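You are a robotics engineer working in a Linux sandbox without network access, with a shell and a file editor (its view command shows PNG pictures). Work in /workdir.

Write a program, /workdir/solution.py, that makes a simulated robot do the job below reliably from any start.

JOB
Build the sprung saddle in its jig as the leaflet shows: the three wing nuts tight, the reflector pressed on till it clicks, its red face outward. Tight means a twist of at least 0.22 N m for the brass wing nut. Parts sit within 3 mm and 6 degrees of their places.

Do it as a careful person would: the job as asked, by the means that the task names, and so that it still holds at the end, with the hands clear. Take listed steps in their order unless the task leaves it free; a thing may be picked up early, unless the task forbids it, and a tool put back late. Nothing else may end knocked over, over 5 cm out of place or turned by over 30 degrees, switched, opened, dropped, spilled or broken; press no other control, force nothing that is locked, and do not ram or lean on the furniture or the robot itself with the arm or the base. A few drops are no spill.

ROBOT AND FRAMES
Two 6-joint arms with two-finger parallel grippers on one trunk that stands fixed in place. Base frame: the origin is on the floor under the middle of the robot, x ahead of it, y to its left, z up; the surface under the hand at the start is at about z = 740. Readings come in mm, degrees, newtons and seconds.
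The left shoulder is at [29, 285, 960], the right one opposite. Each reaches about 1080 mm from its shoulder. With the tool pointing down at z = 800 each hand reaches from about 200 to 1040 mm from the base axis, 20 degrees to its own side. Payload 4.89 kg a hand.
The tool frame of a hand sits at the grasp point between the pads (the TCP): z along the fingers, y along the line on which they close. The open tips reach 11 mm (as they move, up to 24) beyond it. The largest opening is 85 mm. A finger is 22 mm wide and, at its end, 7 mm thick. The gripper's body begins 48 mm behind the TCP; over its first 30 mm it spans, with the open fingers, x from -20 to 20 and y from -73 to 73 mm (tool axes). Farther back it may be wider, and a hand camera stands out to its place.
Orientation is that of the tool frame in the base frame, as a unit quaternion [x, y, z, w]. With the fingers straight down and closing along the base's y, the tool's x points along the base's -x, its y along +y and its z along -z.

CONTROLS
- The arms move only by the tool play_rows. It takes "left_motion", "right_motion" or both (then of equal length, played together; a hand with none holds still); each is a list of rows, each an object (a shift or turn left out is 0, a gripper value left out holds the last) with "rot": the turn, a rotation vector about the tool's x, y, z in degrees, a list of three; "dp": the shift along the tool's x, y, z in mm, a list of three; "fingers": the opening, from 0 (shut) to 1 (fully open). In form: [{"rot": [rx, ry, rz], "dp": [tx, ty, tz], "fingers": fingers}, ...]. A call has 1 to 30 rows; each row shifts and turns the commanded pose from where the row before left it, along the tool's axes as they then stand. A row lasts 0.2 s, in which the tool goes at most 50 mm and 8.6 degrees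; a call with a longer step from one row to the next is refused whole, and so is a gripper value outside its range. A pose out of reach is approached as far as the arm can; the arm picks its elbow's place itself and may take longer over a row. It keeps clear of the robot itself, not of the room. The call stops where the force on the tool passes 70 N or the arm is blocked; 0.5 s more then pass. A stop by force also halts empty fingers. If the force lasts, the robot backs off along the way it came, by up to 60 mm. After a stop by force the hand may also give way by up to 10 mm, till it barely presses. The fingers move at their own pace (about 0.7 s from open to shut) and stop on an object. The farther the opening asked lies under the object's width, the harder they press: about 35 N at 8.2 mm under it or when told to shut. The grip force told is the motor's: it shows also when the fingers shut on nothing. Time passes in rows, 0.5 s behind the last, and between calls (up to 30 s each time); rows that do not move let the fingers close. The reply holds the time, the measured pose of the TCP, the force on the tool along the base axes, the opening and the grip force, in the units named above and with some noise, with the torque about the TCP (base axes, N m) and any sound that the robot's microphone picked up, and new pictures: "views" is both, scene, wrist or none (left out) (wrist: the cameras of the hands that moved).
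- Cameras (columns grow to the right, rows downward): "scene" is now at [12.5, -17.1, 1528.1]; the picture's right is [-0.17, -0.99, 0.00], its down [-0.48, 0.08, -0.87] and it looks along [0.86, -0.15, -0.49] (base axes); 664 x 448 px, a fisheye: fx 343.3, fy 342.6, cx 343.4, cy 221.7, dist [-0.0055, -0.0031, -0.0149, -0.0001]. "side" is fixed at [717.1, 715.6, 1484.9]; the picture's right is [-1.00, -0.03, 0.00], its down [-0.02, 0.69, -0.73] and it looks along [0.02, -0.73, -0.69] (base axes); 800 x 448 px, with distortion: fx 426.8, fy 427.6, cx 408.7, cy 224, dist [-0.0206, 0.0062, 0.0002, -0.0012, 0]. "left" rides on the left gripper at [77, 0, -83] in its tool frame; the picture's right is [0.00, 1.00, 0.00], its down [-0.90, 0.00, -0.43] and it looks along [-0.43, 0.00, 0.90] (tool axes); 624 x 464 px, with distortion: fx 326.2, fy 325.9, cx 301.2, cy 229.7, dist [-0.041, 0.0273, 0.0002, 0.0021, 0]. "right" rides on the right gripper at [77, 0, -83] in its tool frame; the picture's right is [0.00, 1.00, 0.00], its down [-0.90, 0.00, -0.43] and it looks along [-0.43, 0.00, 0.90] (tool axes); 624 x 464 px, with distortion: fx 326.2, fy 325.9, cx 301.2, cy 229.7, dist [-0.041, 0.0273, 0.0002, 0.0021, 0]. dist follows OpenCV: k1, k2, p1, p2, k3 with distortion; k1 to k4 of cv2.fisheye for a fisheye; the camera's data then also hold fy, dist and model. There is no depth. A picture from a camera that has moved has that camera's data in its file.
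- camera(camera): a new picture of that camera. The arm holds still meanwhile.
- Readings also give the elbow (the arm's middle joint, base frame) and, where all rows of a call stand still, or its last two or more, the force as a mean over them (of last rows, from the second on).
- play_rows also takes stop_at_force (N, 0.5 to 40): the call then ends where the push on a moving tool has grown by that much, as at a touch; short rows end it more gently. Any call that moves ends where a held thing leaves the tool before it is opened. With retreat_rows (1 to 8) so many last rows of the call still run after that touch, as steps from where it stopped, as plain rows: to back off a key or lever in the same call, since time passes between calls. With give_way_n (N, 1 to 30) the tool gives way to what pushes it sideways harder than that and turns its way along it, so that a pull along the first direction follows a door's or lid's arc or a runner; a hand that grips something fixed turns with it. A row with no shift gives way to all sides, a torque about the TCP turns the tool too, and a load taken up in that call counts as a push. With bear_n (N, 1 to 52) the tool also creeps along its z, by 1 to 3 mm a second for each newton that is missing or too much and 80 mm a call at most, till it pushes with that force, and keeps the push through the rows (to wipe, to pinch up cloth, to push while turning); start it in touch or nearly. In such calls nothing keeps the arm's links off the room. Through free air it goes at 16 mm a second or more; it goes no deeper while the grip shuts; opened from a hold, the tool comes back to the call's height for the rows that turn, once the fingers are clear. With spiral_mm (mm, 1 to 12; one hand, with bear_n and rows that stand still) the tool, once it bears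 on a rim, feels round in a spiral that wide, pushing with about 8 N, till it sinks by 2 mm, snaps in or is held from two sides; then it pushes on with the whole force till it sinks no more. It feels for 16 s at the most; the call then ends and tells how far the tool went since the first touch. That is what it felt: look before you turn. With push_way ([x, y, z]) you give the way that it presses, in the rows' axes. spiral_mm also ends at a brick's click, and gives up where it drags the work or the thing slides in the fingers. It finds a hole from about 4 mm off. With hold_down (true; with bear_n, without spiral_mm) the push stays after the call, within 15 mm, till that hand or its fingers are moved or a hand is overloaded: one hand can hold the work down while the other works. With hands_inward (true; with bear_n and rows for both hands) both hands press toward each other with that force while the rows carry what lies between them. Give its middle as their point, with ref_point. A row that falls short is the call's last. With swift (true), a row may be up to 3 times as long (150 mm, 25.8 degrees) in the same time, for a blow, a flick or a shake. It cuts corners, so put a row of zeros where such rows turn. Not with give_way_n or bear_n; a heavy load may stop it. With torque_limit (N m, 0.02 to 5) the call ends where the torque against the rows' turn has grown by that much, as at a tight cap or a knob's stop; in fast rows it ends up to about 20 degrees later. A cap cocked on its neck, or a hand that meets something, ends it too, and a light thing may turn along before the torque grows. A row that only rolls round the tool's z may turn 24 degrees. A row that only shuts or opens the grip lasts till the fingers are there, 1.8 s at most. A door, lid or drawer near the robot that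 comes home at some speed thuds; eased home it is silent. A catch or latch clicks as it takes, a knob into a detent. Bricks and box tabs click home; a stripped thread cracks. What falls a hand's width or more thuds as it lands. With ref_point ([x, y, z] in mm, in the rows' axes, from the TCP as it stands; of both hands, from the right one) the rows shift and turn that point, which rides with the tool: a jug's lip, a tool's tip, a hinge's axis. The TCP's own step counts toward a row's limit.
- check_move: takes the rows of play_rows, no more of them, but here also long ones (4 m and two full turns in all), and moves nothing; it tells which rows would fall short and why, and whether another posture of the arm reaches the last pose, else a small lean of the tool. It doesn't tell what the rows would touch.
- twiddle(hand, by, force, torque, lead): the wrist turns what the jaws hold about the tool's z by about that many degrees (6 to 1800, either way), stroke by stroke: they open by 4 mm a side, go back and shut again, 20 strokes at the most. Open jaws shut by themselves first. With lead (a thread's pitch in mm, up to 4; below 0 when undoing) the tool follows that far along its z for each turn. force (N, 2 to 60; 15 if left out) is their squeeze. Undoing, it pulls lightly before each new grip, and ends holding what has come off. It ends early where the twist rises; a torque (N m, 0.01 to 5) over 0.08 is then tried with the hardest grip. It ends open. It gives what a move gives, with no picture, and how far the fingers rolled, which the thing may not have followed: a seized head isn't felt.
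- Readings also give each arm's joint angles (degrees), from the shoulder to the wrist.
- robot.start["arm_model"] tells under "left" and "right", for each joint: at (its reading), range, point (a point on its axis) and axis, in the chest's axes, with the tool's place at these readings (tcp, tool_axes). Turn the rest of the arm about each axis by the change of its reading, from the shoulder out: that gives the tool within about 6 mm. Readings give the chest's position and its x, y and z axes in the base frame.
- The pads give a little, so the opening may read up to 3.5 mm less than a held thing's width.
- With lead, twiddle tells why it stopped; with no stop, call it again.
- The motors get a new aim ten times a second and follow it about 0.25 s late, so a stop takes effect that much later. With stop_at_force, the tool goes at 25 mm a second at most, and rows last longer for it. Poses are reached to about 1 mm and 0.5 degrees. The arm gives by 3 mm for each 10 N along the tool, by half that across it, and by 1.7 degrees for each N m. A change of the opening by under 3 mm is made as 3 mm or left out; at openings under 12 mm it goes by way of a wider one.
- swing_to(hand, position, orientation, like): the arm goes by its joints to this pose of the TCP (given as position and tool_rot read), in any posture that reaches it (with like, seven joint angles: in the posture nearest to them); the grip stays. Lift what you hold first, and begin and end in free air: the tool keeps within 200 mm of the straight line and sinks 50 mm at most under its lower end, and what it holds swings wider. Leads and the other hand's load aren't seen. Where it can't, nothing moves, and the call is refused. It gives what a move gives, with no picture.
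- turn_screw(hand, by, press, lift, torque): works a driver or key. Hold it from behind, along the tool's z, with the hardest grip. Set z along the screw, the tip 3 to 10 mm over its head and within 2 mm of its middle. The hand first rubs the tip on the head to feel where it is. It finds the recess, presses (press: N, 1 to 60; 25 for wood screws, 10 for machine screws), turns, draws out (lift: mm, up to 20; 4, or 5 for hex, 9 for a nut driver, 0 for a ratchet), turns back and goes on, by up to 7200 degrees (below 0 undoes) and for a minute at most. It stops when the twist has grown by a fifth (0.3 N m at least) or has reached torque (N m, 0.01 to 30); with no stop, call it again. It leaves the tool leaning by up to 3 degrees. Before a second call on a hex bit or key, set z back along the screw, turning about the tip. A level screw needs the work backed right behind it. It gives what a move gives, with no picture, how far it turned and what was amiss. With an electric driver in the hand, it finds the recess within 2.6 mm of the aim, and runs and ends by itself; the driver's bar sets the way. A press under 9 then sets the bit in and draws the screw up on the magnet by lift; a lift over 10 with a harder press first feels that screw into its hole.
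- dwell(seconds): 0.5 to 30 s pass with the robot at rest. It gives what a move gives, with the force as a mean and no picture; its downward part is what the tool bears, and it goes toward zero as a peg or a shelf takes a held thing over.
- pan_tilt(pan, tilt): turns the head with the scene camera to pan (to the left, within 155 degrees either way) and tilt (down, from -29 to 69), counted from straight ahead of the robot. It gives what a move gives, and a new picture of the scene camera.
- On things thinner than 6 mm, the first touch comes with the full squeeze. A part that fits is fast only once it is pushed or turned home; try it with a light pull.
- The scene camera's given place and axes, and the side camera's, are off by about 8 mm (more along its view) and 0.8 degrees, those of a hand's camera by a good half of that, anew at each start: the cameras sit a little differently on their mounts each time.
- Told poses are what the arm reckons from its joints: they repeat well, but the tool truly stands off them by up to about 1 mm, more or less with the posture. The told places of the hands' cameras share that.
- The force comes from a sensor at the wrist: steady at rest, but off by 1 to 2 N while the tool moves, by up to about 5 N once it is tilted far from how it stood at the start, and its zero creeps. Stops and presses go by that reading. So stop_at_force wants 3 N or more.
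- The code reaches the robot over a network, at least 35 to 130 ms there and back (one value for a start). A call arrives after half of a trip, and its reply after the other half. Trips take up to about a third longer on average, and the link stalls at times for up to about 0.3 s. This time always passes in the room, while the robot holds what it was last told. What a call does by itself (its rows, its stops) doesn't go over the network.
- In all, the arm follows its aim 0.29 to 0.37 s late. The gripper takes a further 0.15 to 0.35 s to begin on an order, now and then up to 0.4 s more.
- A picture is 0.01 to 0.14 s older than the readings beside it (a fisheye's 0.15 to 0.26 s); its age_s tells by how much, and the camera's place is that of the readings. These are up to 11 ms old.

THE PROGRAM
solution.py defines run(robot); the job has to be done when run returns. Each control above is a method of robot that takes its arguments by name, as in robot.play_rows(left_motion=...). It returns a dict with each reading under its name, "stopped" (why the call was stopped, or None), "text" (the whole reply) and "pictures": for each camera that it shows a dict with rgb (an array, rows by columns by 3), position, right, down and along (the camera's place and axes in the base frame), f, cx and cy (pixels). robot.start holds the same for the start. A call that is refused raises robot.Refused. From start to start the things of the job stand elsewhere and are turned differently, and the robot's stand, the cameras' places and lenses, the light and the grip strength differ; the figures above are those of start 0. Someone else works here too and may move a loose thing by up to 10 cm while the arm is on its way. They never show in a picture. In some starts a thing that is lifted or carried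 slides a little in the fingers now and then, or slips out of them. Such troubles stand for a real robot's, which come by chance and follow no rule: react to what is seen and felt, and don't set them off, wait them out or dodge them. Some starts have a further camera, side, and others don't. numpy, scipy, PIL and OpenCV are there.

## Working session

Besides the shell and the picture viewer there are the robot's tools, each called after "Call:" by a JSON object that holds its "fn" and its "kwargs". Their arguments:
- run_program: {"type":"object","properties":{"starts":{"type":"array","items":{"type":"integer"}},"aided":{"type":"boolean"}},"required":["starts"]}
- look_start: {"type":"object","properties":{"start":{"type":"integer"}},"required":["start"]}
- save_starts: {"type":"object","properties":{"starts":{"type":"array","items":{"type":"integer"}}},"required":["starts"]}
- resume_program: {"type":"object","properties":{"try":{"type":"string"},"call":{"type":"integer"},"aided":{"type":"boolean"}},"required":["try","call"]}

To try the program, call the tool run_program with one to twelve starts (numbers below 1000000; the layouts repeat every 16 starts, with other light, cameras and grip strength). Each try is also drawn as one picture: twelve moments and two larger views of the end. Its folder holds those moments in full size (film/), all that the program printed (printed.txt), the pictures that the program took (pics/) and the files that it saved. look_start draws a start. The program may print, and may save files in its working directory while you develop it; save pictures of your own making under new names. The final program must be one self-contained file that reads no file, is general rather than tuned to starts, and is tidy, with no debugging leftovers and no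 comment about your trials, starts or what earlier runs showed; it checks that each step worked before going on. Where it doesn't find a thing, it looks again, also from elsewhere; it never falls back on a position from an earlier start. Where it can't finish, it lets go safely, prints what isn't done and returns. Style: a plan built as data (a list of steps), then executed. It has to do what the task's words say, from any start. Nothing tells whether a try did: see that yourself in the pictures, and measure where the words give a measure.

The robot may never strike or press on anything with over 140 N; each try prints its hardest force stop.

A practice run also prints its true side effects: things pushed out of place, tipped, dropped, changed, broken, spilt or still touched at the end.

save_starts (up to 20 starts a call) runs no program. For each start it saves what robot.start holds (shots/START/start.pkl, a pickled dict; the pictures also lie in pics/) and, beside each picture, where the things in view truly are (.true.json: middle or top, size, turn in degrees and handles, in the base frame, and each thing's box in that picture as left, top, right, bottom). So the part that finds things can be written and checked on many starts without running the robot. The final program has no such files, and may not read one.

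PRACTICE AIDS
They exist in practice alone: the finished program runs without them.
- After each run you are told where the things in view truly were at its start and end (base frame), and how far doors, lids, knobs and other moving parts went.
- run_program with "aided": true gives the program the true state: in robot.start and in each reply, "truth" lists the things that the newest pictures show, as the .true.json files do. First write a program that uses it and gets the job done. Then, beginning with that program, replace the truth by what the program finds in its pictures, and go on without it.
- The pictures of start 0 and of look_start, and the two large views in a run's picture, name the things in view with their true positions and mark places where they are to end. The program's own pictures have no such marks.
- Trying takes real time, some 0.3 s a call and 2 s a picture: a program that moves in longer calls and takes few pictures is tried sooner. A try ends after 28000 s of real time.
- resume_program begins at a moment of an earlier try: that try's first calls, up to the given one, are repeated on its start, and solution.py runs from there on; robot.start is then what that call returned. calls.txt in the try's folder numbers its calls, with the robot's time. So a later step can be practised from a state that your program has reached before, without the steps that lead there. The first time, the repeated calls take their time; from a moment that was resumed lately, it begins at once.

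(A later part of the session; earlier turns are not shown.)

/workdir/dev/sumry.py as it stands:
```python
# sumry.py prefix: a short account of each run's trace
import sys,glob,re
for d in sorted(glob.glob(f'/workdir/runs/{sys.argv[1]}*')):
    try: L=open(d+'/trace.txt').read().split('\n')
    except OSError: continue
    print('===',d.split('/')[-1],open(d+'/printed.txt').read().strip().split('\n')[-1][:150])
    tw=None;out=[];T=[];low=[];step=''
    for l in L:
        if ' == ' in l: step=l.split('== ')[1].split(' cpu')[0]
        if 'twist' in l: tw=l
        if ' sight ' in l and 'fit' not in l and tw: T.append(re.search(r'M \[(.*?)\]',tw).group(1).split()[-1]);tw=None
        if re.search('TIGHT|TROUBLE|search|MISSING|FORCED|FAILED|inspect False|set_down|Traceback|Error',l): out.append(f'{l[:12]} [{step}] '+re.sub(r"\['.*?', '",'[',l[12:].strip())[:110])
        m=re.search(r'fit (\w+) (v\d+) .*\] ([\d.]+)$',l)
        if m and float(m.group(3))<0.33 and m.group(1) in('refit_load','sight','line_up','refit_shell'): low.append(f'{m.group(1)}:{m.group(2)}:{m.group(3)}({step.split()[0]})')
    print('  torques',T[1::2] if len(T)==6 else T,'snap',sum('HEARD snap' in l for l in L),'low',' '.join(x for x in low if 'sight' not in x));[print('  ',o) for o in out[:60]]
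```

Call:
{"fn": "run_program", "kwargs": {"starts": [45,47,48,49,50,51], "aided": true}}

```text
start 45: the program ran to its end; ended at 1241 s after 522 calls; force stops 0; side effects: none; picture: runs/026_start45/film.png
truly, at the start (base frame, mm): rubber spring seat middle [756.0, -387.0, 755.0], turned 100.0 degrees; coil spring middle [872.0, -222.0, 773.0], turned -26.0 degrees; spring cup middle [809.0, -253.0, 755.0], turned 106.0 degrees; rubber spring seat middle [690.0, -264.0, 755.0], turned 52.0 degrees; coil spring middle [931.0, -316.0, 773.0], turned 145.0 degrees; spring cup middle [820.0, -315.0, 755.0], turned -90.0 degrees; cream rubber buffer middle [990.0, 235.0, 750.0], turned -94.0 degrees; cream rubber buffer middle [692.0, 194.0, 754.0], turned -150.0 degrees; cream rubber buffer middle [786.0, 149.0, 754.0], turned -168.0 degrees; cream rubber buffer middle [811.0, 359.0, 750.0], turned -115.0 degrees; brass nose spacer middle [797.0, 265.0, 776.0], turned 79.0 degrees; black saddle frame middle [902.0, 229.0, 766.0], turned -90.0 degrees; seat post middle [735.0, 305.0, 801.0], turned -90.0 degrees; red post collar middle [685.0, 277.0, 756.0], turned -33.0 degrees; brass wing nut middle [603.0, -335.0, 751.0], turned -116.0 degrees; brass wing nut middle [948.0, -449.0, 760.0], turned 148.0 degrees
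truly, at the end (base frame, mm): rubber spring seat middle [785.0, -108.0, 758.0], turned 131.0 degrees; coil spring middle [875.0, -109.0, 784.0], turned -101.0 degrees; spring cup middle [875.0, -108.0, 810.0], turned 121.0 degrees; rubber spring seat middle [875.0, -108.0, 758.0], turned 65.0 degrees; coil spring middle [786.0, -108.0, 784.0], turned -60.0 degrees; spring cup middle [785.0, -108.0, 810.0], turned -108.0 degrees; cream rubber buffer middle [875.0, -108.0, 825.0], turned -96.0 degrees; cream rubber buffer middle [829.0, 39.0, 757.0], turned -160.0 degrees; cream rubber buffer middle [829.0, 40.0, 825.0], turned -160.0 degrees; cream rubber buffer middle [785.0, -109.0, 825.0], turned -174.0 degrees; brass nose spacer middle [829.0, 39.0, 789.0], turned 58.0 degrees; black saddle frame middle [830.0, -54.0, 833.0], turned -90.0 degrees; seat post middle [830.0, -47.0, 873.0], turned -22.0 degrees; red post collar middle [830.0, -47.0, 857.0], turned -47.0 degrees; brass wing nut middle [829.0, 40.0, 848.0], turned 145.0 degrees; brass wing nut middle [875.0, -108.0, 847.0], turned -5.0 degrees
166 Trouble: the seat left the right hand
281 Trouble: the spring left the right hand
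378 Trouble: the cup left the right hand
432 Trouble: the frame left the left hand
482 Trouble: the buffer left the left hand
532 Trouble: the buffer left the left hand
589 Trouble: the buffer left the left hand
647 Trouble: the nut left the right hand
705 Trouble: the nut left the right hand
788 Trouble: the nut left the right hand
852 Trouble: the post left the left hand
919 Trouble: the collar left the right hand
1084 Trouble: the reflector left the right hand
end 1240.5 built 18 pictures 217 cpu 164 real 1708 mem 455

start 47: the program ran to its end; ended at 1386 s after 500 calls; force stops 0; side effects: none; picture: runs/026_start47/film.png
truly, at the start (base frame, mm): rubber spring seat middle [723.0, -370.0, 746.0], turned -10.0 degrees; coil spring middle [945.0, -70.0, 773.0], turned -97.0 degrees; spring cup middle [830.0, -74.0, 755.0], turned -121.0 degrees; rubber spring seat middle [611.0, -85.0, 746.0], turned 160.0 degrees; coil spring middle [874.0, -296.0, 773.0], turned -93.0 degrees; spring cup middle [875.0, -161.0, 755.0], turned 177.0 degrees; cream rubber buffer middle [730.0, 285.0, 754.0], turned -90.0 degrees; cream rubber buffer middle [597.0, 312.0, 745.0], turned 153.0 degrees; cream rubber buffer middle [774.0, 299.0, 754.0], turned -112.0 degrees; cream rubber buffer middle [791.0, 509.0, 750.0], turned 142.0 degrees; brass nose spacer middle [775.0, 434.0, 776.0], turned -15.0 degrees; black saddle frame middle [959.0, 434.0, 766.0], turned 153.0 degrees; seat post middle [735.0, 455.0, 801.0], turned -90.0 degrees; red post collar middle [601.0, 370.0, 747.0], turned 52.0 degrees; brass wing nut middle [708.0, -207.0, 760.0], turned 124.0 degrees; brass wing nut middle [968.0, -192.0, 760.0], turned -128.0 degrees
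truly, at the end (base frame, mm): rubber spring seat middle [786.0, 42.0, 758.0], turned 34.0 degrees; coil spring middle [877.0, 43.0, 784.0], turned -96.0 degrees; spring cup middle [876.0, 42.0, 810.0], turned -89.0 degrees; rubber spring seat middle [876.0, 42.0, 758.0], turned 178.0 degrees; coil spring middle [786.0, 42.0, 784.0], turned -78.0 degrees; spring cup middle [786.0, 42.0, 810.0], turned -168.0 degrees; cream rubber buffer middle [830.0, 189.0, 757.0], turned -91.0 degrees; cream rubber buffer middle [759.0, 236.0, 754.0], turned 147.0 degrees; cream rubber buffer middle [785.0, 42.0, 825.0], turned -143.0 degrees; cream rubber buffer middle [875.0, 42.0, 825.0], turned 74.0 degrees; brass nose spacer middle [830.0, 190.0, 789.0], turned 0.0 degrees; black saddle frame middle [831.0, 96.0, 833.0], turned -90.0 degrees; seat post middle [719.0, 329.0, 760.0], turned -98.0 degrees; red post collar middle [828.0, 104.0, 857.0], turned 11.0 degrees; brass wing nut middle [830.0, 190.0, 848.0], turned 114.0 degrees; brass wing nut middle [876.0, 42.0, 847.0], turned 145.0 degrees
101 Trouble: the buffer left the left hand
383 Trouble: the buffer left the left hand
400 Trouble: the buffer left the left hand
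457 Trouble: the buffer left the left hand
505 Trouble: the nut left the left hand
577 Trouble: the nut left the right hand
638 Trouble: the nut left the right hand
699 Trouble: the post left the left hand
768 Trouble: the fingers did not close on the post
886 Trouble: no post is in sight
948 Trouble: no post is within reach
1142 Trouble: no post is in sight
FAILED post in the socket
1193 Trouble: the collar left the left hand
1289 Trouble: the reflector left the right hand
end 1386.4 built 18 pictures 260 cpu 334 real 2037 mem 578

start 48: the program ran to its end; ended at 1479 s after 558 calls; force stops 0; side effects: none; picture: runs/026_start48/film.png
truly, at the start (base frame, mm): rubber spring seat middle [684.0, -394.0, 755.0], turned 118.0 degrees; coil spring middle [961.0, 39.0, 773.0], turned -87.0 degrees; spring cup middle [900.0, -181.0, 755.0], turned -42.0 degrees; rubber spring seat middle [715.0, -268.0, 755.0], turned 57.0 degrees; coil spring middle [905.0, -445.0, 756.0], turned -6.0 degrees; spring cup middle [884.0, -330.0, 755.0], turned 50.0 degrees; cream rubber buffer middle [713.0, 183.0, 754.0], turned -124.0 degrees; cream rubber buffer middle [587.0, 199.0, 745.0], turned 24.0 degrees; cream rubber buffer middle [766.0, 204.0, 754.0], turned 77.0 degrees; cream rubber buffer middle [779.0, 263.0, 754.0], turned -100.0 degrees; brass nose spacer middle [791.0, 398.0, 776.0], turned -102.0 degrees; black saddle frame middle [977.0, 299.0, 766.0], turned -179.0 degrees; seat post middle [735.0, 355.0, 801.0], turned -90.0 degrees; red post collar middle [601.0, 276.0, 747.0], turned 140.0 degrees; brass wing nut middle [681.0, -209.0, 760.0], turned -21.0 degrees; brass wing nut middle [795.0, -278.0, 760.0], turned -126.0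 degrees
truly, at the end (base frame, mm): rubber spring seat middle [874.0, -58.0, 758.0], turned 103.0 degrees; coil spring middle [874.0, -59.0, 784.0], turned -101.0 degrees; spring cup middle [874.0, -58.0, 810.0], turned -29.0 degrees; rubber spring seat middle [785.0, -59.0, 758.0], turned 72.0 degrees; coil spring middle [785.0, -58.0, 784.0], turned -56.0 degrees; spring cup middle [785.0, -58.0, 810.0], turned 62.0 degrees; cream rubber buffer middle [785.0, -58.0, 825.0], turned -149.0 degrees; cream rubber buffer middle [829.0, 90.0, 757.0], turned 13.0 degrees; cream rubber buffer middle [829.0, 90.0, 825.0], turned 60.0 degrees; cream rubber buffer middle [874.0, -58.0, 825.0], turned -41.0 degrees; brass nose spacer middle [829.0, 90.0, 789.0], turned -126.0 degrees; black saddle frame middle [830.0, -4.0, 833.0], turned -90.0 degrees; seat post middle [830.0, 3.0, 873.0], turned -105.0 degrees; red post collar middle [601.0, 275.0, 747.0], turned 162.0 degrees; brass wing nut middle [785.0, -59.0, 847.0], turned 131.0 degrees; brass wing nut middle [829.0, 89.0, 848.0], turned 160.0 degrees
103 Trouble: the buffer left the left hand
850 Trouble: the spring left the right hand
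978 Trouble: the buffer left the left hand
1031 Trouble: the buffer left the left hand
1147 Trouble: the nut left the left hand
1261 Trouble: the nut left the right hand
1371 Trouble: the nut left the right hand
1458 Trouble: the collar left the left hand
y", line 1344, in view_from
    return self.travel(arm, pose, opening, look=True)
           ~~~~~~~~~~~^^^^^^^^^^^^^^^^^^^^^^^^^^^^^^^
  File "solution.py", line 1337, in travel
    return arm.go(*way, opening=opening, look=look)
           ~~~~~~^^^^^^^^^^^^^^^^^^^^^^^^^^^^^^^^^^
  File "solution.py", line 1837, in _dgo
    return _go(a, *goals, **k)
  File "solution.py", line 690, in go
    self.play(rows, **({"views": "wrist"} if look else {}))
    ~~~~~~~~~^^^^^^^^^^^^^^^^^^^^^^^^^^^^^^^^^^^^^^^^^^^^^^
  File "solution.py", line 1762, in g
    r = f(*a, **k)
  File "solution.py", line 669, in play
    stopped = self.read(self.robot.play_rows(**{self.name + "_motion": chunk}, **asked))["stopped"]
              ~~~~~~~~~^^^^^^^^^^^^^^^^^^^^^^^^^^^^^^^^^^^^^^^^^^^^^^^^^^^^^^^^^^^^^^^^^
  File "solution.py", line 1763, in g
    if after: after(r, *a, **k)
              ~~~~~^^^^^^^^^^^^
  File "solution.py", line 1771, in _read
    if _time.time() - _T0 > 5400 or len(_LOG) > (330 if _DROPS else 220): raise SystemError("development limit")
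                                                                          ^^^^^^^^^^^^^^^^^^^^^^^^^^^^^^^^^^^^^^
SystemError: development limit

end 1479.2 built 16 pictures 331 cpu 283 real 2102 mem 518

start 49: the program ran to its end; ended at 1218 s after 491 calls; force stops 0; side effects: none; picture: runs/026_start49/film.png
truly, at the start (base frame, mm): rubber spring seat middle [671.0, -383.0, 753.0], turned -58.0 degrees; coil spring middle [949.0, -19.0, 773.0], turned 4.0 degrees; spring cup middle [820.0, -240.0, 755.0], turned -90.0 degrees; rubber spring seat middle [755.0, -508.0, 746.0], turned 58.0 degrees; coil spring middle [881.0, -284.0, 773.0], turned 140.0 degrees; spring cup middle [806.0, -319.0, 755.0], turned 167.0 degrees; cream rubber buffer middle [806.0, 240.0, 754.0], turned -129.0 degrees; cream rubber buffer middle [748.0, 359.0, 750.0], turned 68.0 degrees; cream rubber buffer middle [759.0, 197.0, 754.0], turned 179.0 degrees; cream rubber buffer middle [804.0, 190.0, 754.0], turned -63.0 degrees; brass nose spacer middle [777.0, 281.0, 776.0], turned 72.0 degrees; black saddle frame middle [902.0, 229.0, 766.0], turned -90.0 degrees; seat post middle [735.0, 305.0, 801.0], turned -90.0 degrees; red post collar middle [691.0, 324.0, 756.0], turned -97.0 degrees; brass wing nut middle [604.0, -262.0, 751.0], turned 162.0 degrees; brass wing nut middle [842.0, -398.0, 760.0], turned 44.0 degrees
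truly, at the end (base frame, mm): rubber spring seat middle [785.0, -109.0, 758.0], turned -43.0 degrees; coil spring middle [785.0, -110.0, 784.0], turned 19.0 degrees; spring cup middle [785.0, -109.0, 810.0], turned -90.0 degrees; rubber spring seat middle [876.0, -108.0, 758.0], turned 150.0 degrees; coil spring middle [876.0, -109.0, 784.0], turned 65.0 degrees; spring cup middle [875.0, -108.0, 810.0], turned 107.0 degrees; cream rubber buffer middle [785.0, -108.0, 825.0], turned 11.0 degrees; cream rubber buffer middle [636.0, 514.0, 751.0], turned -45.0 degrees; cream rubber buffer middle [829.0, 40.0, 757.0], turned 150.0 degrees; cream rubber buffer middle [829.0, 40.0, 825.0], turned 141.0 degrees; brass nose spacer middle [829.0, 39.0, 789.0], turned 60.0 degrees; black saddle frame middle [830.0, -53.0, 833.0], turned -89.0 degrees; seat post middle [829.0, -46.0, 873.0], turned -119.0 degrees; red post collar middle [829.0, -46.0, 857.0], turned -123.0 degrees; brass wing nut middle [829.0, 40.0, 848.0], turned 101.0 degrees; brass wing nut middle [785.0, -109.0, 847.0], turned -47.0 degrees
100 Trouble: the buffer left the left hand
224 Trouble: the spacer left the left hand
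324 Trouble: the spring left the left hand
453 Trouble: the buffer left the left hand
505 Trouble: the buffer left the left hand
602 Trouble: the buffer left the left hand
633 Trouble: the fingers met something beside the buffer
660 Trouble: the fingers met something beside the buffer
685 Trouble: the fingers met something beside the buffer
711 Trouble: the fingers met something beside the buffer
FAILED buffer on the rear right stud
734 Trouble: the nut left the left hand
804 Trouble: the nut left the right hand
858 Trouble: the nut left the right hand
917 Trouble: the post left the left hand
968 Trouble: the collar left the left hand
1103 Trouble: the reflector left the right hand
1116 Trouble: no reflector is within reach
1133 Trouble: no reflector is within reach
1149 Trouble: no reflector is within reach
1200 Trouble: the fingers did not close on the reflector
FAILED reflector on the tab
end 1218.3 built 18 pictures 221 cpu 192 real 1592 mem 455

start 50: the program ran to its end; ended at 958 s after 392 calls; force stops 0; side effects: none; picture: runs/026_start50/film.png
truly, at the start (base frame, mm): rubber spring seat middle [578.0, -284.0, 746.0], turned 91.0 degrees; coil spring middle [855.0, -243.0, 773.0], turned 23.0 degrees; spring cup middle [954.0, -31.0, 755.0], turned -29.0 degrees; rubber spring seat middle [773.0, -493.0, 746.0], turned -105.0 degrees; coil spring middle [792.0, -430.0, 773.0], turned 179.0 degrees; spring cup middle [806.0, -312.0, 755.0], turned -177.0 degrees; cream rubber buffer middle [710.0, 136.0, 754.0], turned -55.0 degrees; cream rubber buffer middle [629.0, 303.0, 745.0], turned 125.0 degrees; cream rubber buffer middle [760.0, 161.0, 754.0], turned -172.0 degrees; cream rubber buffer middle [780.0, 204.0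, 754.0], turned -169.0 degrees; brass nose spacer middle [802.0, 346.0, 776.0], turned -86.0 degrees; black saddle frame middle [902.0, 229.0, 766.0], turned -90.0 degrees; seat post middle [735.0, 305.0, 801.0], turned -90.0 degrees; red post collar middle [625.0, 162.0, 747.0], turned -32.0 degrees; brass wing nut middle [718.0, -389.0, 760.0], turned 33.0 degrees; brass wing nut middle [884.0, -404.0, 760.0], turned 106.0 degrees
truly, at the end (base frame, mm): rubber spring seat middle [876.0, -107.0, 758.0], turned 107.0 degrees; coil spring middle [786.0, -108.0, 784.0], turned 39.0 degrees; spring cup middle [785.0, -108.0, 810.0], turned -29.0 degrees; rubber spring seat middle [786.0, -108.0, 758.0], turned -14.0 degrees; coil spring middle [876.0, -108.0, 784.0], turned 120.0 degrees; spring cup middle [875.0, -107.0, 810.0], turned -161.0 degrees; cream rubber buffer middle [785.0, -108.0, 825.0], turned 2.0 degrees; cream rubber buffer middle [830.0, 40.0, 757.0], turned 110.0 degrees; cream rubber buffer middle [829.0, 41.0, 825.0], turned 162.0 degrees; cream rubber buffer middle [875.0, -107.0, 825.0], turned 167.0 degrees; brass nose spacer middle [829.0, 41.0, 789.0], turned -98.0 degrees; black saddle frame middle [830.0, -52.0, 833.0], turned -89.0 degrees; seat post middle [830.0, -45.0, 873.0], turned -119.0 degrees; red post collar middle [830.0, -45.0, 857.0], turned -140.0 degrees; brass wing nut middle [829.0, 40.0, 848.0], turned -34.0 degrees; brass wing nut middle [785.0, -108.0, 847.0], turned 131.0 degrees
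102 Trouble: the buffer left the left hand
427 Trouble: the buffer left the right hand
488 Trouble: the nut left the right hand
599 Trouble: the nut left the right hand
669 Trouble: the nut left the right hand
700 Trouble: the nut left the right hand
794 Trouble: the collar left the right hand
854 Trouble: the reflector left the left hand
end 957.6 built 18 pictures 161 cpu 157 real 1424 mem 453

start 51: the program ran to its end; ended at 1039 s after 430 calls; force stops 0; side effects: none; picture: runs/026_start51/film.png
truly, at the start (base frame, mm): rubber spring seat middle [747.0, -263.0, 755.0], turned -106.0 degrees; coil spring middle [955.0, -188.0, 773.0], turned -90.0 degrees; spring cup middle [814.0, -172.0, 755.0], turned -54.0 degrees; rubber spring seat middle [571.0, -303.0, 746.0], turned 68.0 degrees; coil spring middle [977.0, -299.0, 773.0], turned -117.0 degrees; spring cup middle [856.0, -397.0, 755.0], turned 86.0 degrees; cream rubber buffer middle [774.0, 280.0, 754.0], turned 92.0 degrees; cream rubber buffer middle [681.0, 280.0, 754.0], turned -30.0 degrees; cream rubber buffer middle [691.0, 179.0, 754.0], turned -177.0 degrees; cream rubber buffer middle [788.0, 243.0, 754.0], turned -90.0 degrees; brass nose spacer middle [788.0, 172.0, 776.0], turned -135.0 degrees; black saddle frame middle [902.0, 279.0, 766.0], turned -90.0 degrees; seat post middle [735.0, 355.0, 801.0], turned -90.0 degrees; red post collar middle [626.0, 408.0, 747.0], turned -134.0 degrees; brass wing nut middle [667.0, -194.0, 751.0], turned 73.0 degrees; brass wing nut middle [801.0, -371.0, 760.0], turned 87.0 degrees
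truly, at the end (base frame, mm): rubber spring seat middle [875.0, -58.0, 758.0], turned -88.0 degrees; coil spring middle [785.0, -58.0, 784.0], turned -90.0 degrees; spring cup middle [785.0, -58.0, 810.0], turned -70.0 degrees; rubber spring seat middle [785.0, -58.0, 758.0], turned 75.0 degrees; coil spring middle [876.0, -58.0, 784.0], turned -71.0 degrees; spring cup middle [876.0, -58.0, 810.0], turned 101.0 degrees; cream rubber buffer middle [785.0, -58.0, 825.0], turned 71.0 degrees; cream rubber buffer middle [876.0, -58.0, 825.0], turned -169.0 degrees; cream rubber buffer middle [830.0, 90.0, 757.0], turned 162.0 degrees; cream rubber buffer middle [829.0, 90.0, 825.0], turned -76.0 degrees; brass nose spacer middle [829.0, 90.0, 789.0], turned 40.0 degrees; black saddle frame middle [831.0, -3.0, 833.0], turned -90.0 degrees; seat post middle [831.0, 4.0, 873.0], turned -105.0 degrees; red post collar middle [830.0, 4.0, 857.0], turned -131.0 degrees; brass wing nut middle [785.0, -58.0, 847.0], turned -48.0 degrees; brass wing nut middle [830.0, 90.0, 848.0], turned 160.0 degrees
100 Trouble: the buffer left the left hand
197 Trouble: the seat left the right hand
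253 Trouble: the spacer left the left hand
316 Trouble: the spring left the right hand
461 Trouble: the buffer left the left hand
513 Trouble: the buffer left the left hand
607 Trouble: the nut left the right hand
704 Trouble: the nut left the right hand
874 Trouble: the collar left the left hand
end 1038.7 built 18 pictures 176 cpu 153 real 1499 mem 455
```

```bash
cd /workdir; ls; ls tries 2>/dev/null | tail -20; wc -l dev/src/*; python dev/sumry.py 026 2>&1 | head -150
```

```text
__pycache__
dev
pics
runs
shots
solution.py
start0
tmp
  220 dev/src/10_geometry.py
  102 dev/src/20_shapes.py
  165 dev/src/30_views.py
   55 dev/src/35_paints.py
  159 dev/src/40_arm.py
  268 dev/src/50_bench.py
  291 dev/src/55_plans.py
   27 dev/src/58_steps.py
  450 dev/src/60_work.py
 1737 total
=== 026_start45 end 1240.5 built 18 pictures 217 cpu 164 real 1708 mem 455
  torques ['-0.02', '0.03', '0.01'] snap 1 low 
     53.0 c22   [] search 20 {} left {} ['reflector [681.9  90.9 758. ] tilt 89 0.70 2035']
    163.5 c57   [seat on the rear left stud] FORCED DROP seat 8
    166.4 c58   [seat on the rear left stud] TROUBLE the seat left the right hand
    173.1 c62   [seat on the rear left stud] MISSING {'seat': 1}
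    179.2 c65   [seat on the rear left stud] search 3 {} left {} ['seat [ 780.5 -250.2  756. ] tilt 173 0.51 1092']
    278.1 c105  [spring on the rear left stud] FORCED DROP spring 9
    281.2 c106  [spring on the rear left stud] TROUBLE the spring left the right hand
    287.6 c110  [spring on the rear left stud] MISSING {'spring': 1}
    293.2 c113  [spring on the rear left stud] search 3 {} left {} ['spring [ 869.5 -228.2  764.6] tilt 84 0.48 726']
    308.8 c118  [spring on the rear left stud] set_down
    375.1 c150  [cup on the rear left stud] FORCED DROP cup 8
    378.2 c151  [cup on the rear left stud] TROUBLE the cup left the right hand
    384.4 c155  [cup on the rear left stud] MISSING {'cup': 1}
    390.1 c158  [cup on the rear left stud] search 3 {} left {} ['cup [ 804.8 -197.2  755.1] tilt 3 0.49 683']
    429.1 c175  [frame on the studs] FORCED DROP frame 8
    432.0 c176  [frame on the studs] TROUBLE the frame left the left hand
    438.5 c180  [frame on the studs] MISSING {'frame': 1}
    444.9 c183  [frame on the studs] search 3 {} left {} ['frame [880.7 114.6 775.4] tilt 7 0.66 8412']
    479.3 c199  [buffer on the nose stud] FORCED DROP buffer 6
    481.8 c200  [buffer on the nose stud] TROUBLE the buffer left the left hand
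    488.2 c204  [buffer on the nose stud] MISSING {'buffer': 1}
    494.6 c207  [buffer on the nose stud] search 3 {} left {} ['buffer [799.3 126.2 753.8] tilt 1 0.68 778']
    528.9 c223  [buffer on the rear left stud] FORCED DROP buffer 9
    532.0 c224  [buffer on the rear left stud] TROUBLE the buffer left the left hand
    539.5 c228  [buffer on the rear left stud] MISSING {'buffer': 1}
    546.1 c231  [buffer on the rear left stud] search 3 {} left {} ['buffer [799.8 226.8 754. ] tilt 1 0.79 1039']
    585.6 c251  [buffer on the rear right stud] FORCED DROP buffer 10
    588.9 c252  [buffer on the rear right stud] TROUBLE the buffer left the left hand
    596.0 c256  [buffer on the rear right stud] MISSING {'buffer': 1}
    602.3 c259  [buffer on the rear right stud] search 3 {} left {} ['buffer [910.3   4.3 753.7] tilt 1 0.77 759']
    644.4 c276  [nut on the nose stud] FORCED DROP nut 7
    647.1 c277  [nut on the nose stud] TROUBLE the nut left the right hand
    654.6 c281  [nut on the nose stud] MISSING {'nut': 1}
    661.5 c284  [nut on the nose stud] search 3 {} left {} ['nut [ 917.3 -392.8  758.1] tilt 91 0.54 855']
    701.8 c303  [nut on the rear left stud] FORCED DROP nut 8
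    704.7 c304  [nut on the rear left stud] TROUBLE the nut left the right hand
    711.6 c308  [nut on the rear left stud] MISSING {'nut': 1}
    717.8 c311  [nut on the rear left stud] search 3 {} left {} ['nut [ 825.9 -327.5  759.6] tilt 0 0.74 1667']
    763.7 c332  [nut on the rear right stud] set_down
    785.7 c342  [nut on the rear right stud] FORCED DROP nut 7
    788.4 c343  [nut on the rear right stud] TROUBLE the nut left the right hand
    796.1 c347  [nut on the rear right stud] MISSING {'nut': 1}
    802.2 c350  [nut on the rear right stud] search 3 {} left {} ['nut [654.9 -32.1 750.8] tilt 0 0.70 1623']
    850.4 c370  [post in the socket] FORCED DROP post 4
    852.5 c371  [post in the socket] TROUBLE the post left the left hand
    859.8 c375  [post in the socket] MISSING {'post': 1}
    866.9 c378  [post in the socket] search 3 {} left {} ['post [787.2 295.5 768.2] tilt 81 0.57 1712']
    916.5 c395  [collar on the socket] FORCED DROP collar 5
    918.9 c396  [collar on the socket] TROUBLE the collar left the right hand
    926.9 c400  [collar on the socket] MISSING {'collar': 1}
    936.6 c404  [collar on the socket] search 3 {} left {} ['collar [685.4 274.7 756. ] tilt 1 0.81 2096']
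    997.2 c424  [reflector on the tab] set_down
   1025.2 c435  [reflector on the tab] set_down
   1060.5 c447  [reflector on the tab] set_down
   1080.9 c457  [reflector on the tab] FORCED DROP reflector 8
   1083.8 c458  [reflector on the tab] TROUBLE the reflector left the right hand
   1090.5 c462  [reflector on the tab] MISSING {'reflector': 1}
   1096.4 c465  [reflector on the tab] search 3 {} left {} ['reflector [706.7 -61.8 757.2] tilt 88 0.66 2030']
   1130.0 c473  [reflector on the tab] set_down
   1158.8 c484  [reflector on the tab] set_down
=== 026_start47 end 1386.4 built 18 pictures 260 cpu 334 real 2037 mem 578
  torques ['0.04', '0.07', '0.12'] snap 1 low line_up:v236:0.21(collar)
     54.4 c22   [] search 20 {} left {} ['spring [ 873.8 -296.4  771.6] tilt 2 0.42 444']
     98.5 c28   [buffer on the nose stud] FORCED DROP buffer 6
    101.0 c29   [buffer on the nose stud] TROUBLE the buffer left the left hand
    107.8 c33   [buffer on the nose stud] MISSING {'buffer': 1}
    113.7 c36   [buffer on the nose stud] search 3 {} left {} ['buffer [795.9 256.1 753.2] tilt 1 0.70 888']
    380.3 c147  [buffer on the nose stud] FORCED DROP buffer 9
    383.4 c148  [buffer on the nose stud] TROUBLE the buffer left the left hand
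    396.9 c156  [buffer on the rear left stud] FORCED DROP buffer 8
    399.8 c157  [buffer on the rear left stud] TROUBLE the buffer left the left hand
    406.4 c161  [buffer on the rear left stud] MISSING {'buffer': 1}
    412.9 c164  [buffer on the rear left stud] search 3 {} left {} ['buffer [802.  142.1 756.3] tilt 1 0.81 1110']
    453.6 c180  [buffer on the rear right stud] FORCED DROP buffer 10
    456.9 c181  [buffer on the rear right stud] TROUBLE the buffer left the left hand
    464.1 c185  [buffer on the rear right stud] MISSING {'buffer': 1}
    470.6 c188  [buffer on the rear right stud] search 3 {} left {} ['buffer [811.8 321.4 753.4] tilt 1 0.80 1099']
    502.5 c204  [nut on the nose stud] FORCED DROP nut 6
    505.1 c205  [nut on the nose stud] TROUBLE the nut left the left hand
    512.2 c209  [nut on the nose stud] MISSING {'nut': 1}
    522.8 c213  [nut on the nose stud] search 3 {} left {} ['nut [ 724.4 -158.4  759.3] tilt 0 0.62 1332']
    573.7 c234  [nut on the rear left stud] FORCED DROP nut 5
    576.7 c235  [nut on the rear left stud] TROUBLE the nut left the right hand
    584.1 c239  [nut on the rear left stud] MISSING {'nut': 1}
    590.3 c242  [nut on the rear left stud] search 3 {} left {} ['nut [ 781.3 -271.   759.4] tilt 0 0.66 1405']
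    634.9 c261  [nut on the rear right stud] FORCED DROP nut 8
    637.8 c262  [nut on the rear right stud] TROUBLE the nut left the right hand
    645.2 c266  [nut on the rear right stud] MISSING {'nut': 1}
    650.9 c269  [nut on the rear right stud] search 3 {} left {} ['nut [913.6 -50.7 759.6] tilt 1 0.67 1476']
    696.1 c289  [post in the socket] FORCED DROP post 8
    699.1 c290  [post in the socket] TROUBLE the post left the left hand
    705.8 c294  [post in the socket] MISSING {'post': 1}
    712.8 c297  [post in the socket] search 3 {} left {'post': 1} ['reflector [775.4 396.4 757.6] tilt 92 0.74 2297']
    732.7 c301  [post in the socket] search 7 {} left {'post': 1} ['reflector [775.4 396.4 757.6] tilt 92 0.74 2297']
    749.6 c306  [post in the socket] search 12 {} left {} ['post [739.6 449.9 801.2] tilt 10 0.39 391']
    768.0 c312  [post in the socket] TROUBLE the fingers did not close on the post
    775.4 c316  [post in the socket] MISSING {'post': 1}
    782.5 c319  [post in the socket] search 3 {} left {'post': 1} ['reflector [775.4 396.4 757.6] tilt 92 0.74 2297']
    800.8 c323  [post in the socket] search 7 {} left {'post': 1} ['reflector [775.4 396.4 757.6] tilt 92 0.74 2297']
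    819.4 c328  [post in the socket] search 12 {} left {'post': 1} ['reflector [775.4 396.4 757.6] tilt 92 0.74 2297']
    839.9 c334  [post in the socket] search 17 {} left {'post': 1} ['reflector [775.4 396.4 757.6] tilt 92 0.74 2297']
    861.6 c339  [post in the socket] search 22 {} left {'post': 1} ['reflector [775.4 396.4 757.6] tilt 92 0.74 2297']
    885.6 c345  [post in the socket] search 27 {} left {'post': 1} ['reflector [775.4 396.4 757.6] tilt 92 0.74 2297']
    885.6 c345  [post in the socket] search 27 {'least_gain': 0} left {'post': 1} ['reflector [775.4 396.4 757.6] tilt 92 0.74 2297']
    885.6 c345  [post in the socket] search 27 {'least_gain': 0} left {'post': 1} ['collar [601.1 370.2 746.4] tilt 1 0.75 1901']
    885.6 c345  [post in the socket] TROUBLE no post is in sight
    922.7 c349  [post in the socket] MISSING {'post': 1}
    929.6 c352  [post in the socket] search 3 {} left {'post': 1} ['collar [601.1 370.2 746.4] tilt 1 0.75 1901']
    947.5 c356  [post in the socket] search 7 {} left {} ['post [ 822.5 -411.8  751. ] tilt 95 0.26 285']
    947.5 c356  [post in the socket] TROUBLE no post is within reach
    961.0 c360  [post in the socket] MISSING {'post': 1}
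    966.7 c363  [post in the socket] search 3 {} left {} ['post [ 987.1 -218.6  755.8] tilt 92 0.43 284']
    982.9 c366  [post in the socket] inspect False post [ 987.1 -218.6  755.8] tilt 88 [ 209.1 -539.6  -45.2]
    982.9 c366  [post in the socket] MISSING {'post': 1}
    990.6 c369  [post in the socket] search 3 {} left {'post': 1} ['collar [601.1 370.2 746.4] tilt 1 0.75 1901']
   1008.4 c373  [post in the socket] search 7 {} left {} ['post [782.  471.3 755.6] tilt 89 0.47 637']
   1023.2 c376  [post in the socket] inspect False post [782.  471.3 755.6] tilt 89 [  4.  150.3 -45.4]
   1023.2 c376  [post in the socket] MISSING {'post': 1}
   1031.8 c379  [post in the socket] search 3 {} left {} ['post [730.8 459.1 801.4] tilt 10 0.37 407']
   1040.2 c381  [post in the socket] inspect False post [730.8 459.1 801.4] tilt 10 [-47.2 138.1   0.4]
   1040.2 c381  [post in the socket] MISSING {'post': 1}
   1046.9 c384  [post in the socket] search 3 {} left {'post': 1} ['collar [601.1 370.2 746.4] tilt 1 0.75 1901']
=== 026_start48 end 1479.2 built 16 pictures 331 cpu 283 real 2102 mem 518
  torques ['0.05', '0.', '0.03'] snap 0 low refit_load:v290:0.25(nut)
     55.1 c22   [] search 20 {} left {} ['spring [ 904.8 -445.5  756.1] tilt 87 0.34 340']
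     99.9 c28   [buffer on the nose stud] FORCED DROP buffer 8
    102.9 c29   [buffer on the nose stud] TROUBLE the buffer left the left hand
    109.8 c33   [buffer on the nose stud] MISSING {'buffer': 1}
    116.5 c36   [buffer on the nose stud] search 3 {} left {'buffer': 1} ['spring [ 904.8 -445.5  756.1] tilt 87 0.34 340']
    128.1 c40   [buffer on the nose stud] search 7 {} left {'buffer': 1} ['spring [ 904.8 -445.5  756.1] tilt 87 0.34 340']
    143.1 c45   [buffer on the nose stud] search 12 {} left {'buffer': 1} ['spring [ 904.8 -445.5  756.1] tilt 87 0.34 340']
    159.8 c51   [buffer on the nose stud] search 17 {} left {'buffer': 1} ['spring [ 904.8 -445.5  756.1] tilt 87 0.34 340']
    174.7 c56   [buffer on the nose stud] search 22 {} left {'buffer': 1} ['spring [ 904.8 -445.5  756.1] tilt 87 0.34 340']
    191.0 c62   [buffer on the nose stud] search 27 {} left {'buffer': 1} ['spring [ 904.8 -445.5  756.1] tilt 87 0.34 340']
    191.0 c62   [buffer on the nose stud] search 27 {'least_gain': 0} left {'buffer': 1} ['spring [ 904.8 -445.5  756.1] tilt 87 0.34 340']
    224.7 c73   [seat on the rear right stud] MISSING {'buffer': 1}
    234.7 c77   [seat on the rear right stud] search 4 {} left {'buffer': 1} ['spring [ 904.8 -445.5  756.1] tilt 87 0.34 340']
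    249.6 c82   [seat on the rear right stud] search 9 {} left {'buffer': 1} ['spring [ 904.8 -445.5  756.1] tilt 87 0.34 340']
    265.3 c88   [seat on the rear right stud] search 14 {} left {'buffer': 1} ['spring [ 904.8 -445.5  756.1] tilt 87 0.34 340']
    279.2 c93   [seat on the rear right stud] search 19 {} left {'buffer': 1} ['spring [ 904.8 -445.5  756.1] tilt 87 0.34 340']
    295.1 c99   [seat on the rear right stud] search 24 {} left {'buffer': 1} ['spring [ 904.8 -445.5  756.1] tilt 87 0.34 340']
    295.1 c99   [seat on the rear right stud] search 24 {'least_gain': 0} left {'buffer': 1} ['spring [ 904.8 -445.5  756.1] tilt 87 0.34 340']
    330.8 c112  [seat on the rear left stud] MISSING {'buffer': 1}
    341.4 c116  [seat on the rear left stud] search 4 {} left {'buffer': 1} ['spring [ 904.8 -445.5  756.1] tilt 87 0.34 340']
    355.2 c121  [seat on the rear left stud] search 9 {} left {'buffer': 1} ['spring [ 904.8 -445.5  756.1] tilt 87 0.34 340']
    370.9 c127  [seat on the rear left stud] search 14 {} left {'buffer': 1} ['spring [ 904.8 -445.5  756.1] tilt 87 0.34 340']
    384.6 c132  [seat on the rear left stud] search 19 {} left {'buffer': 1} ['spring [ 904.8 -445.5  756.1] tilt 87 0.34 340']
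    400.3 c138  [seat on the rear left stud] search 24 {} left {'buffer': 1} ['spring [ 904.8 -445.5  756.1] tilt 87 0.34 340']
```

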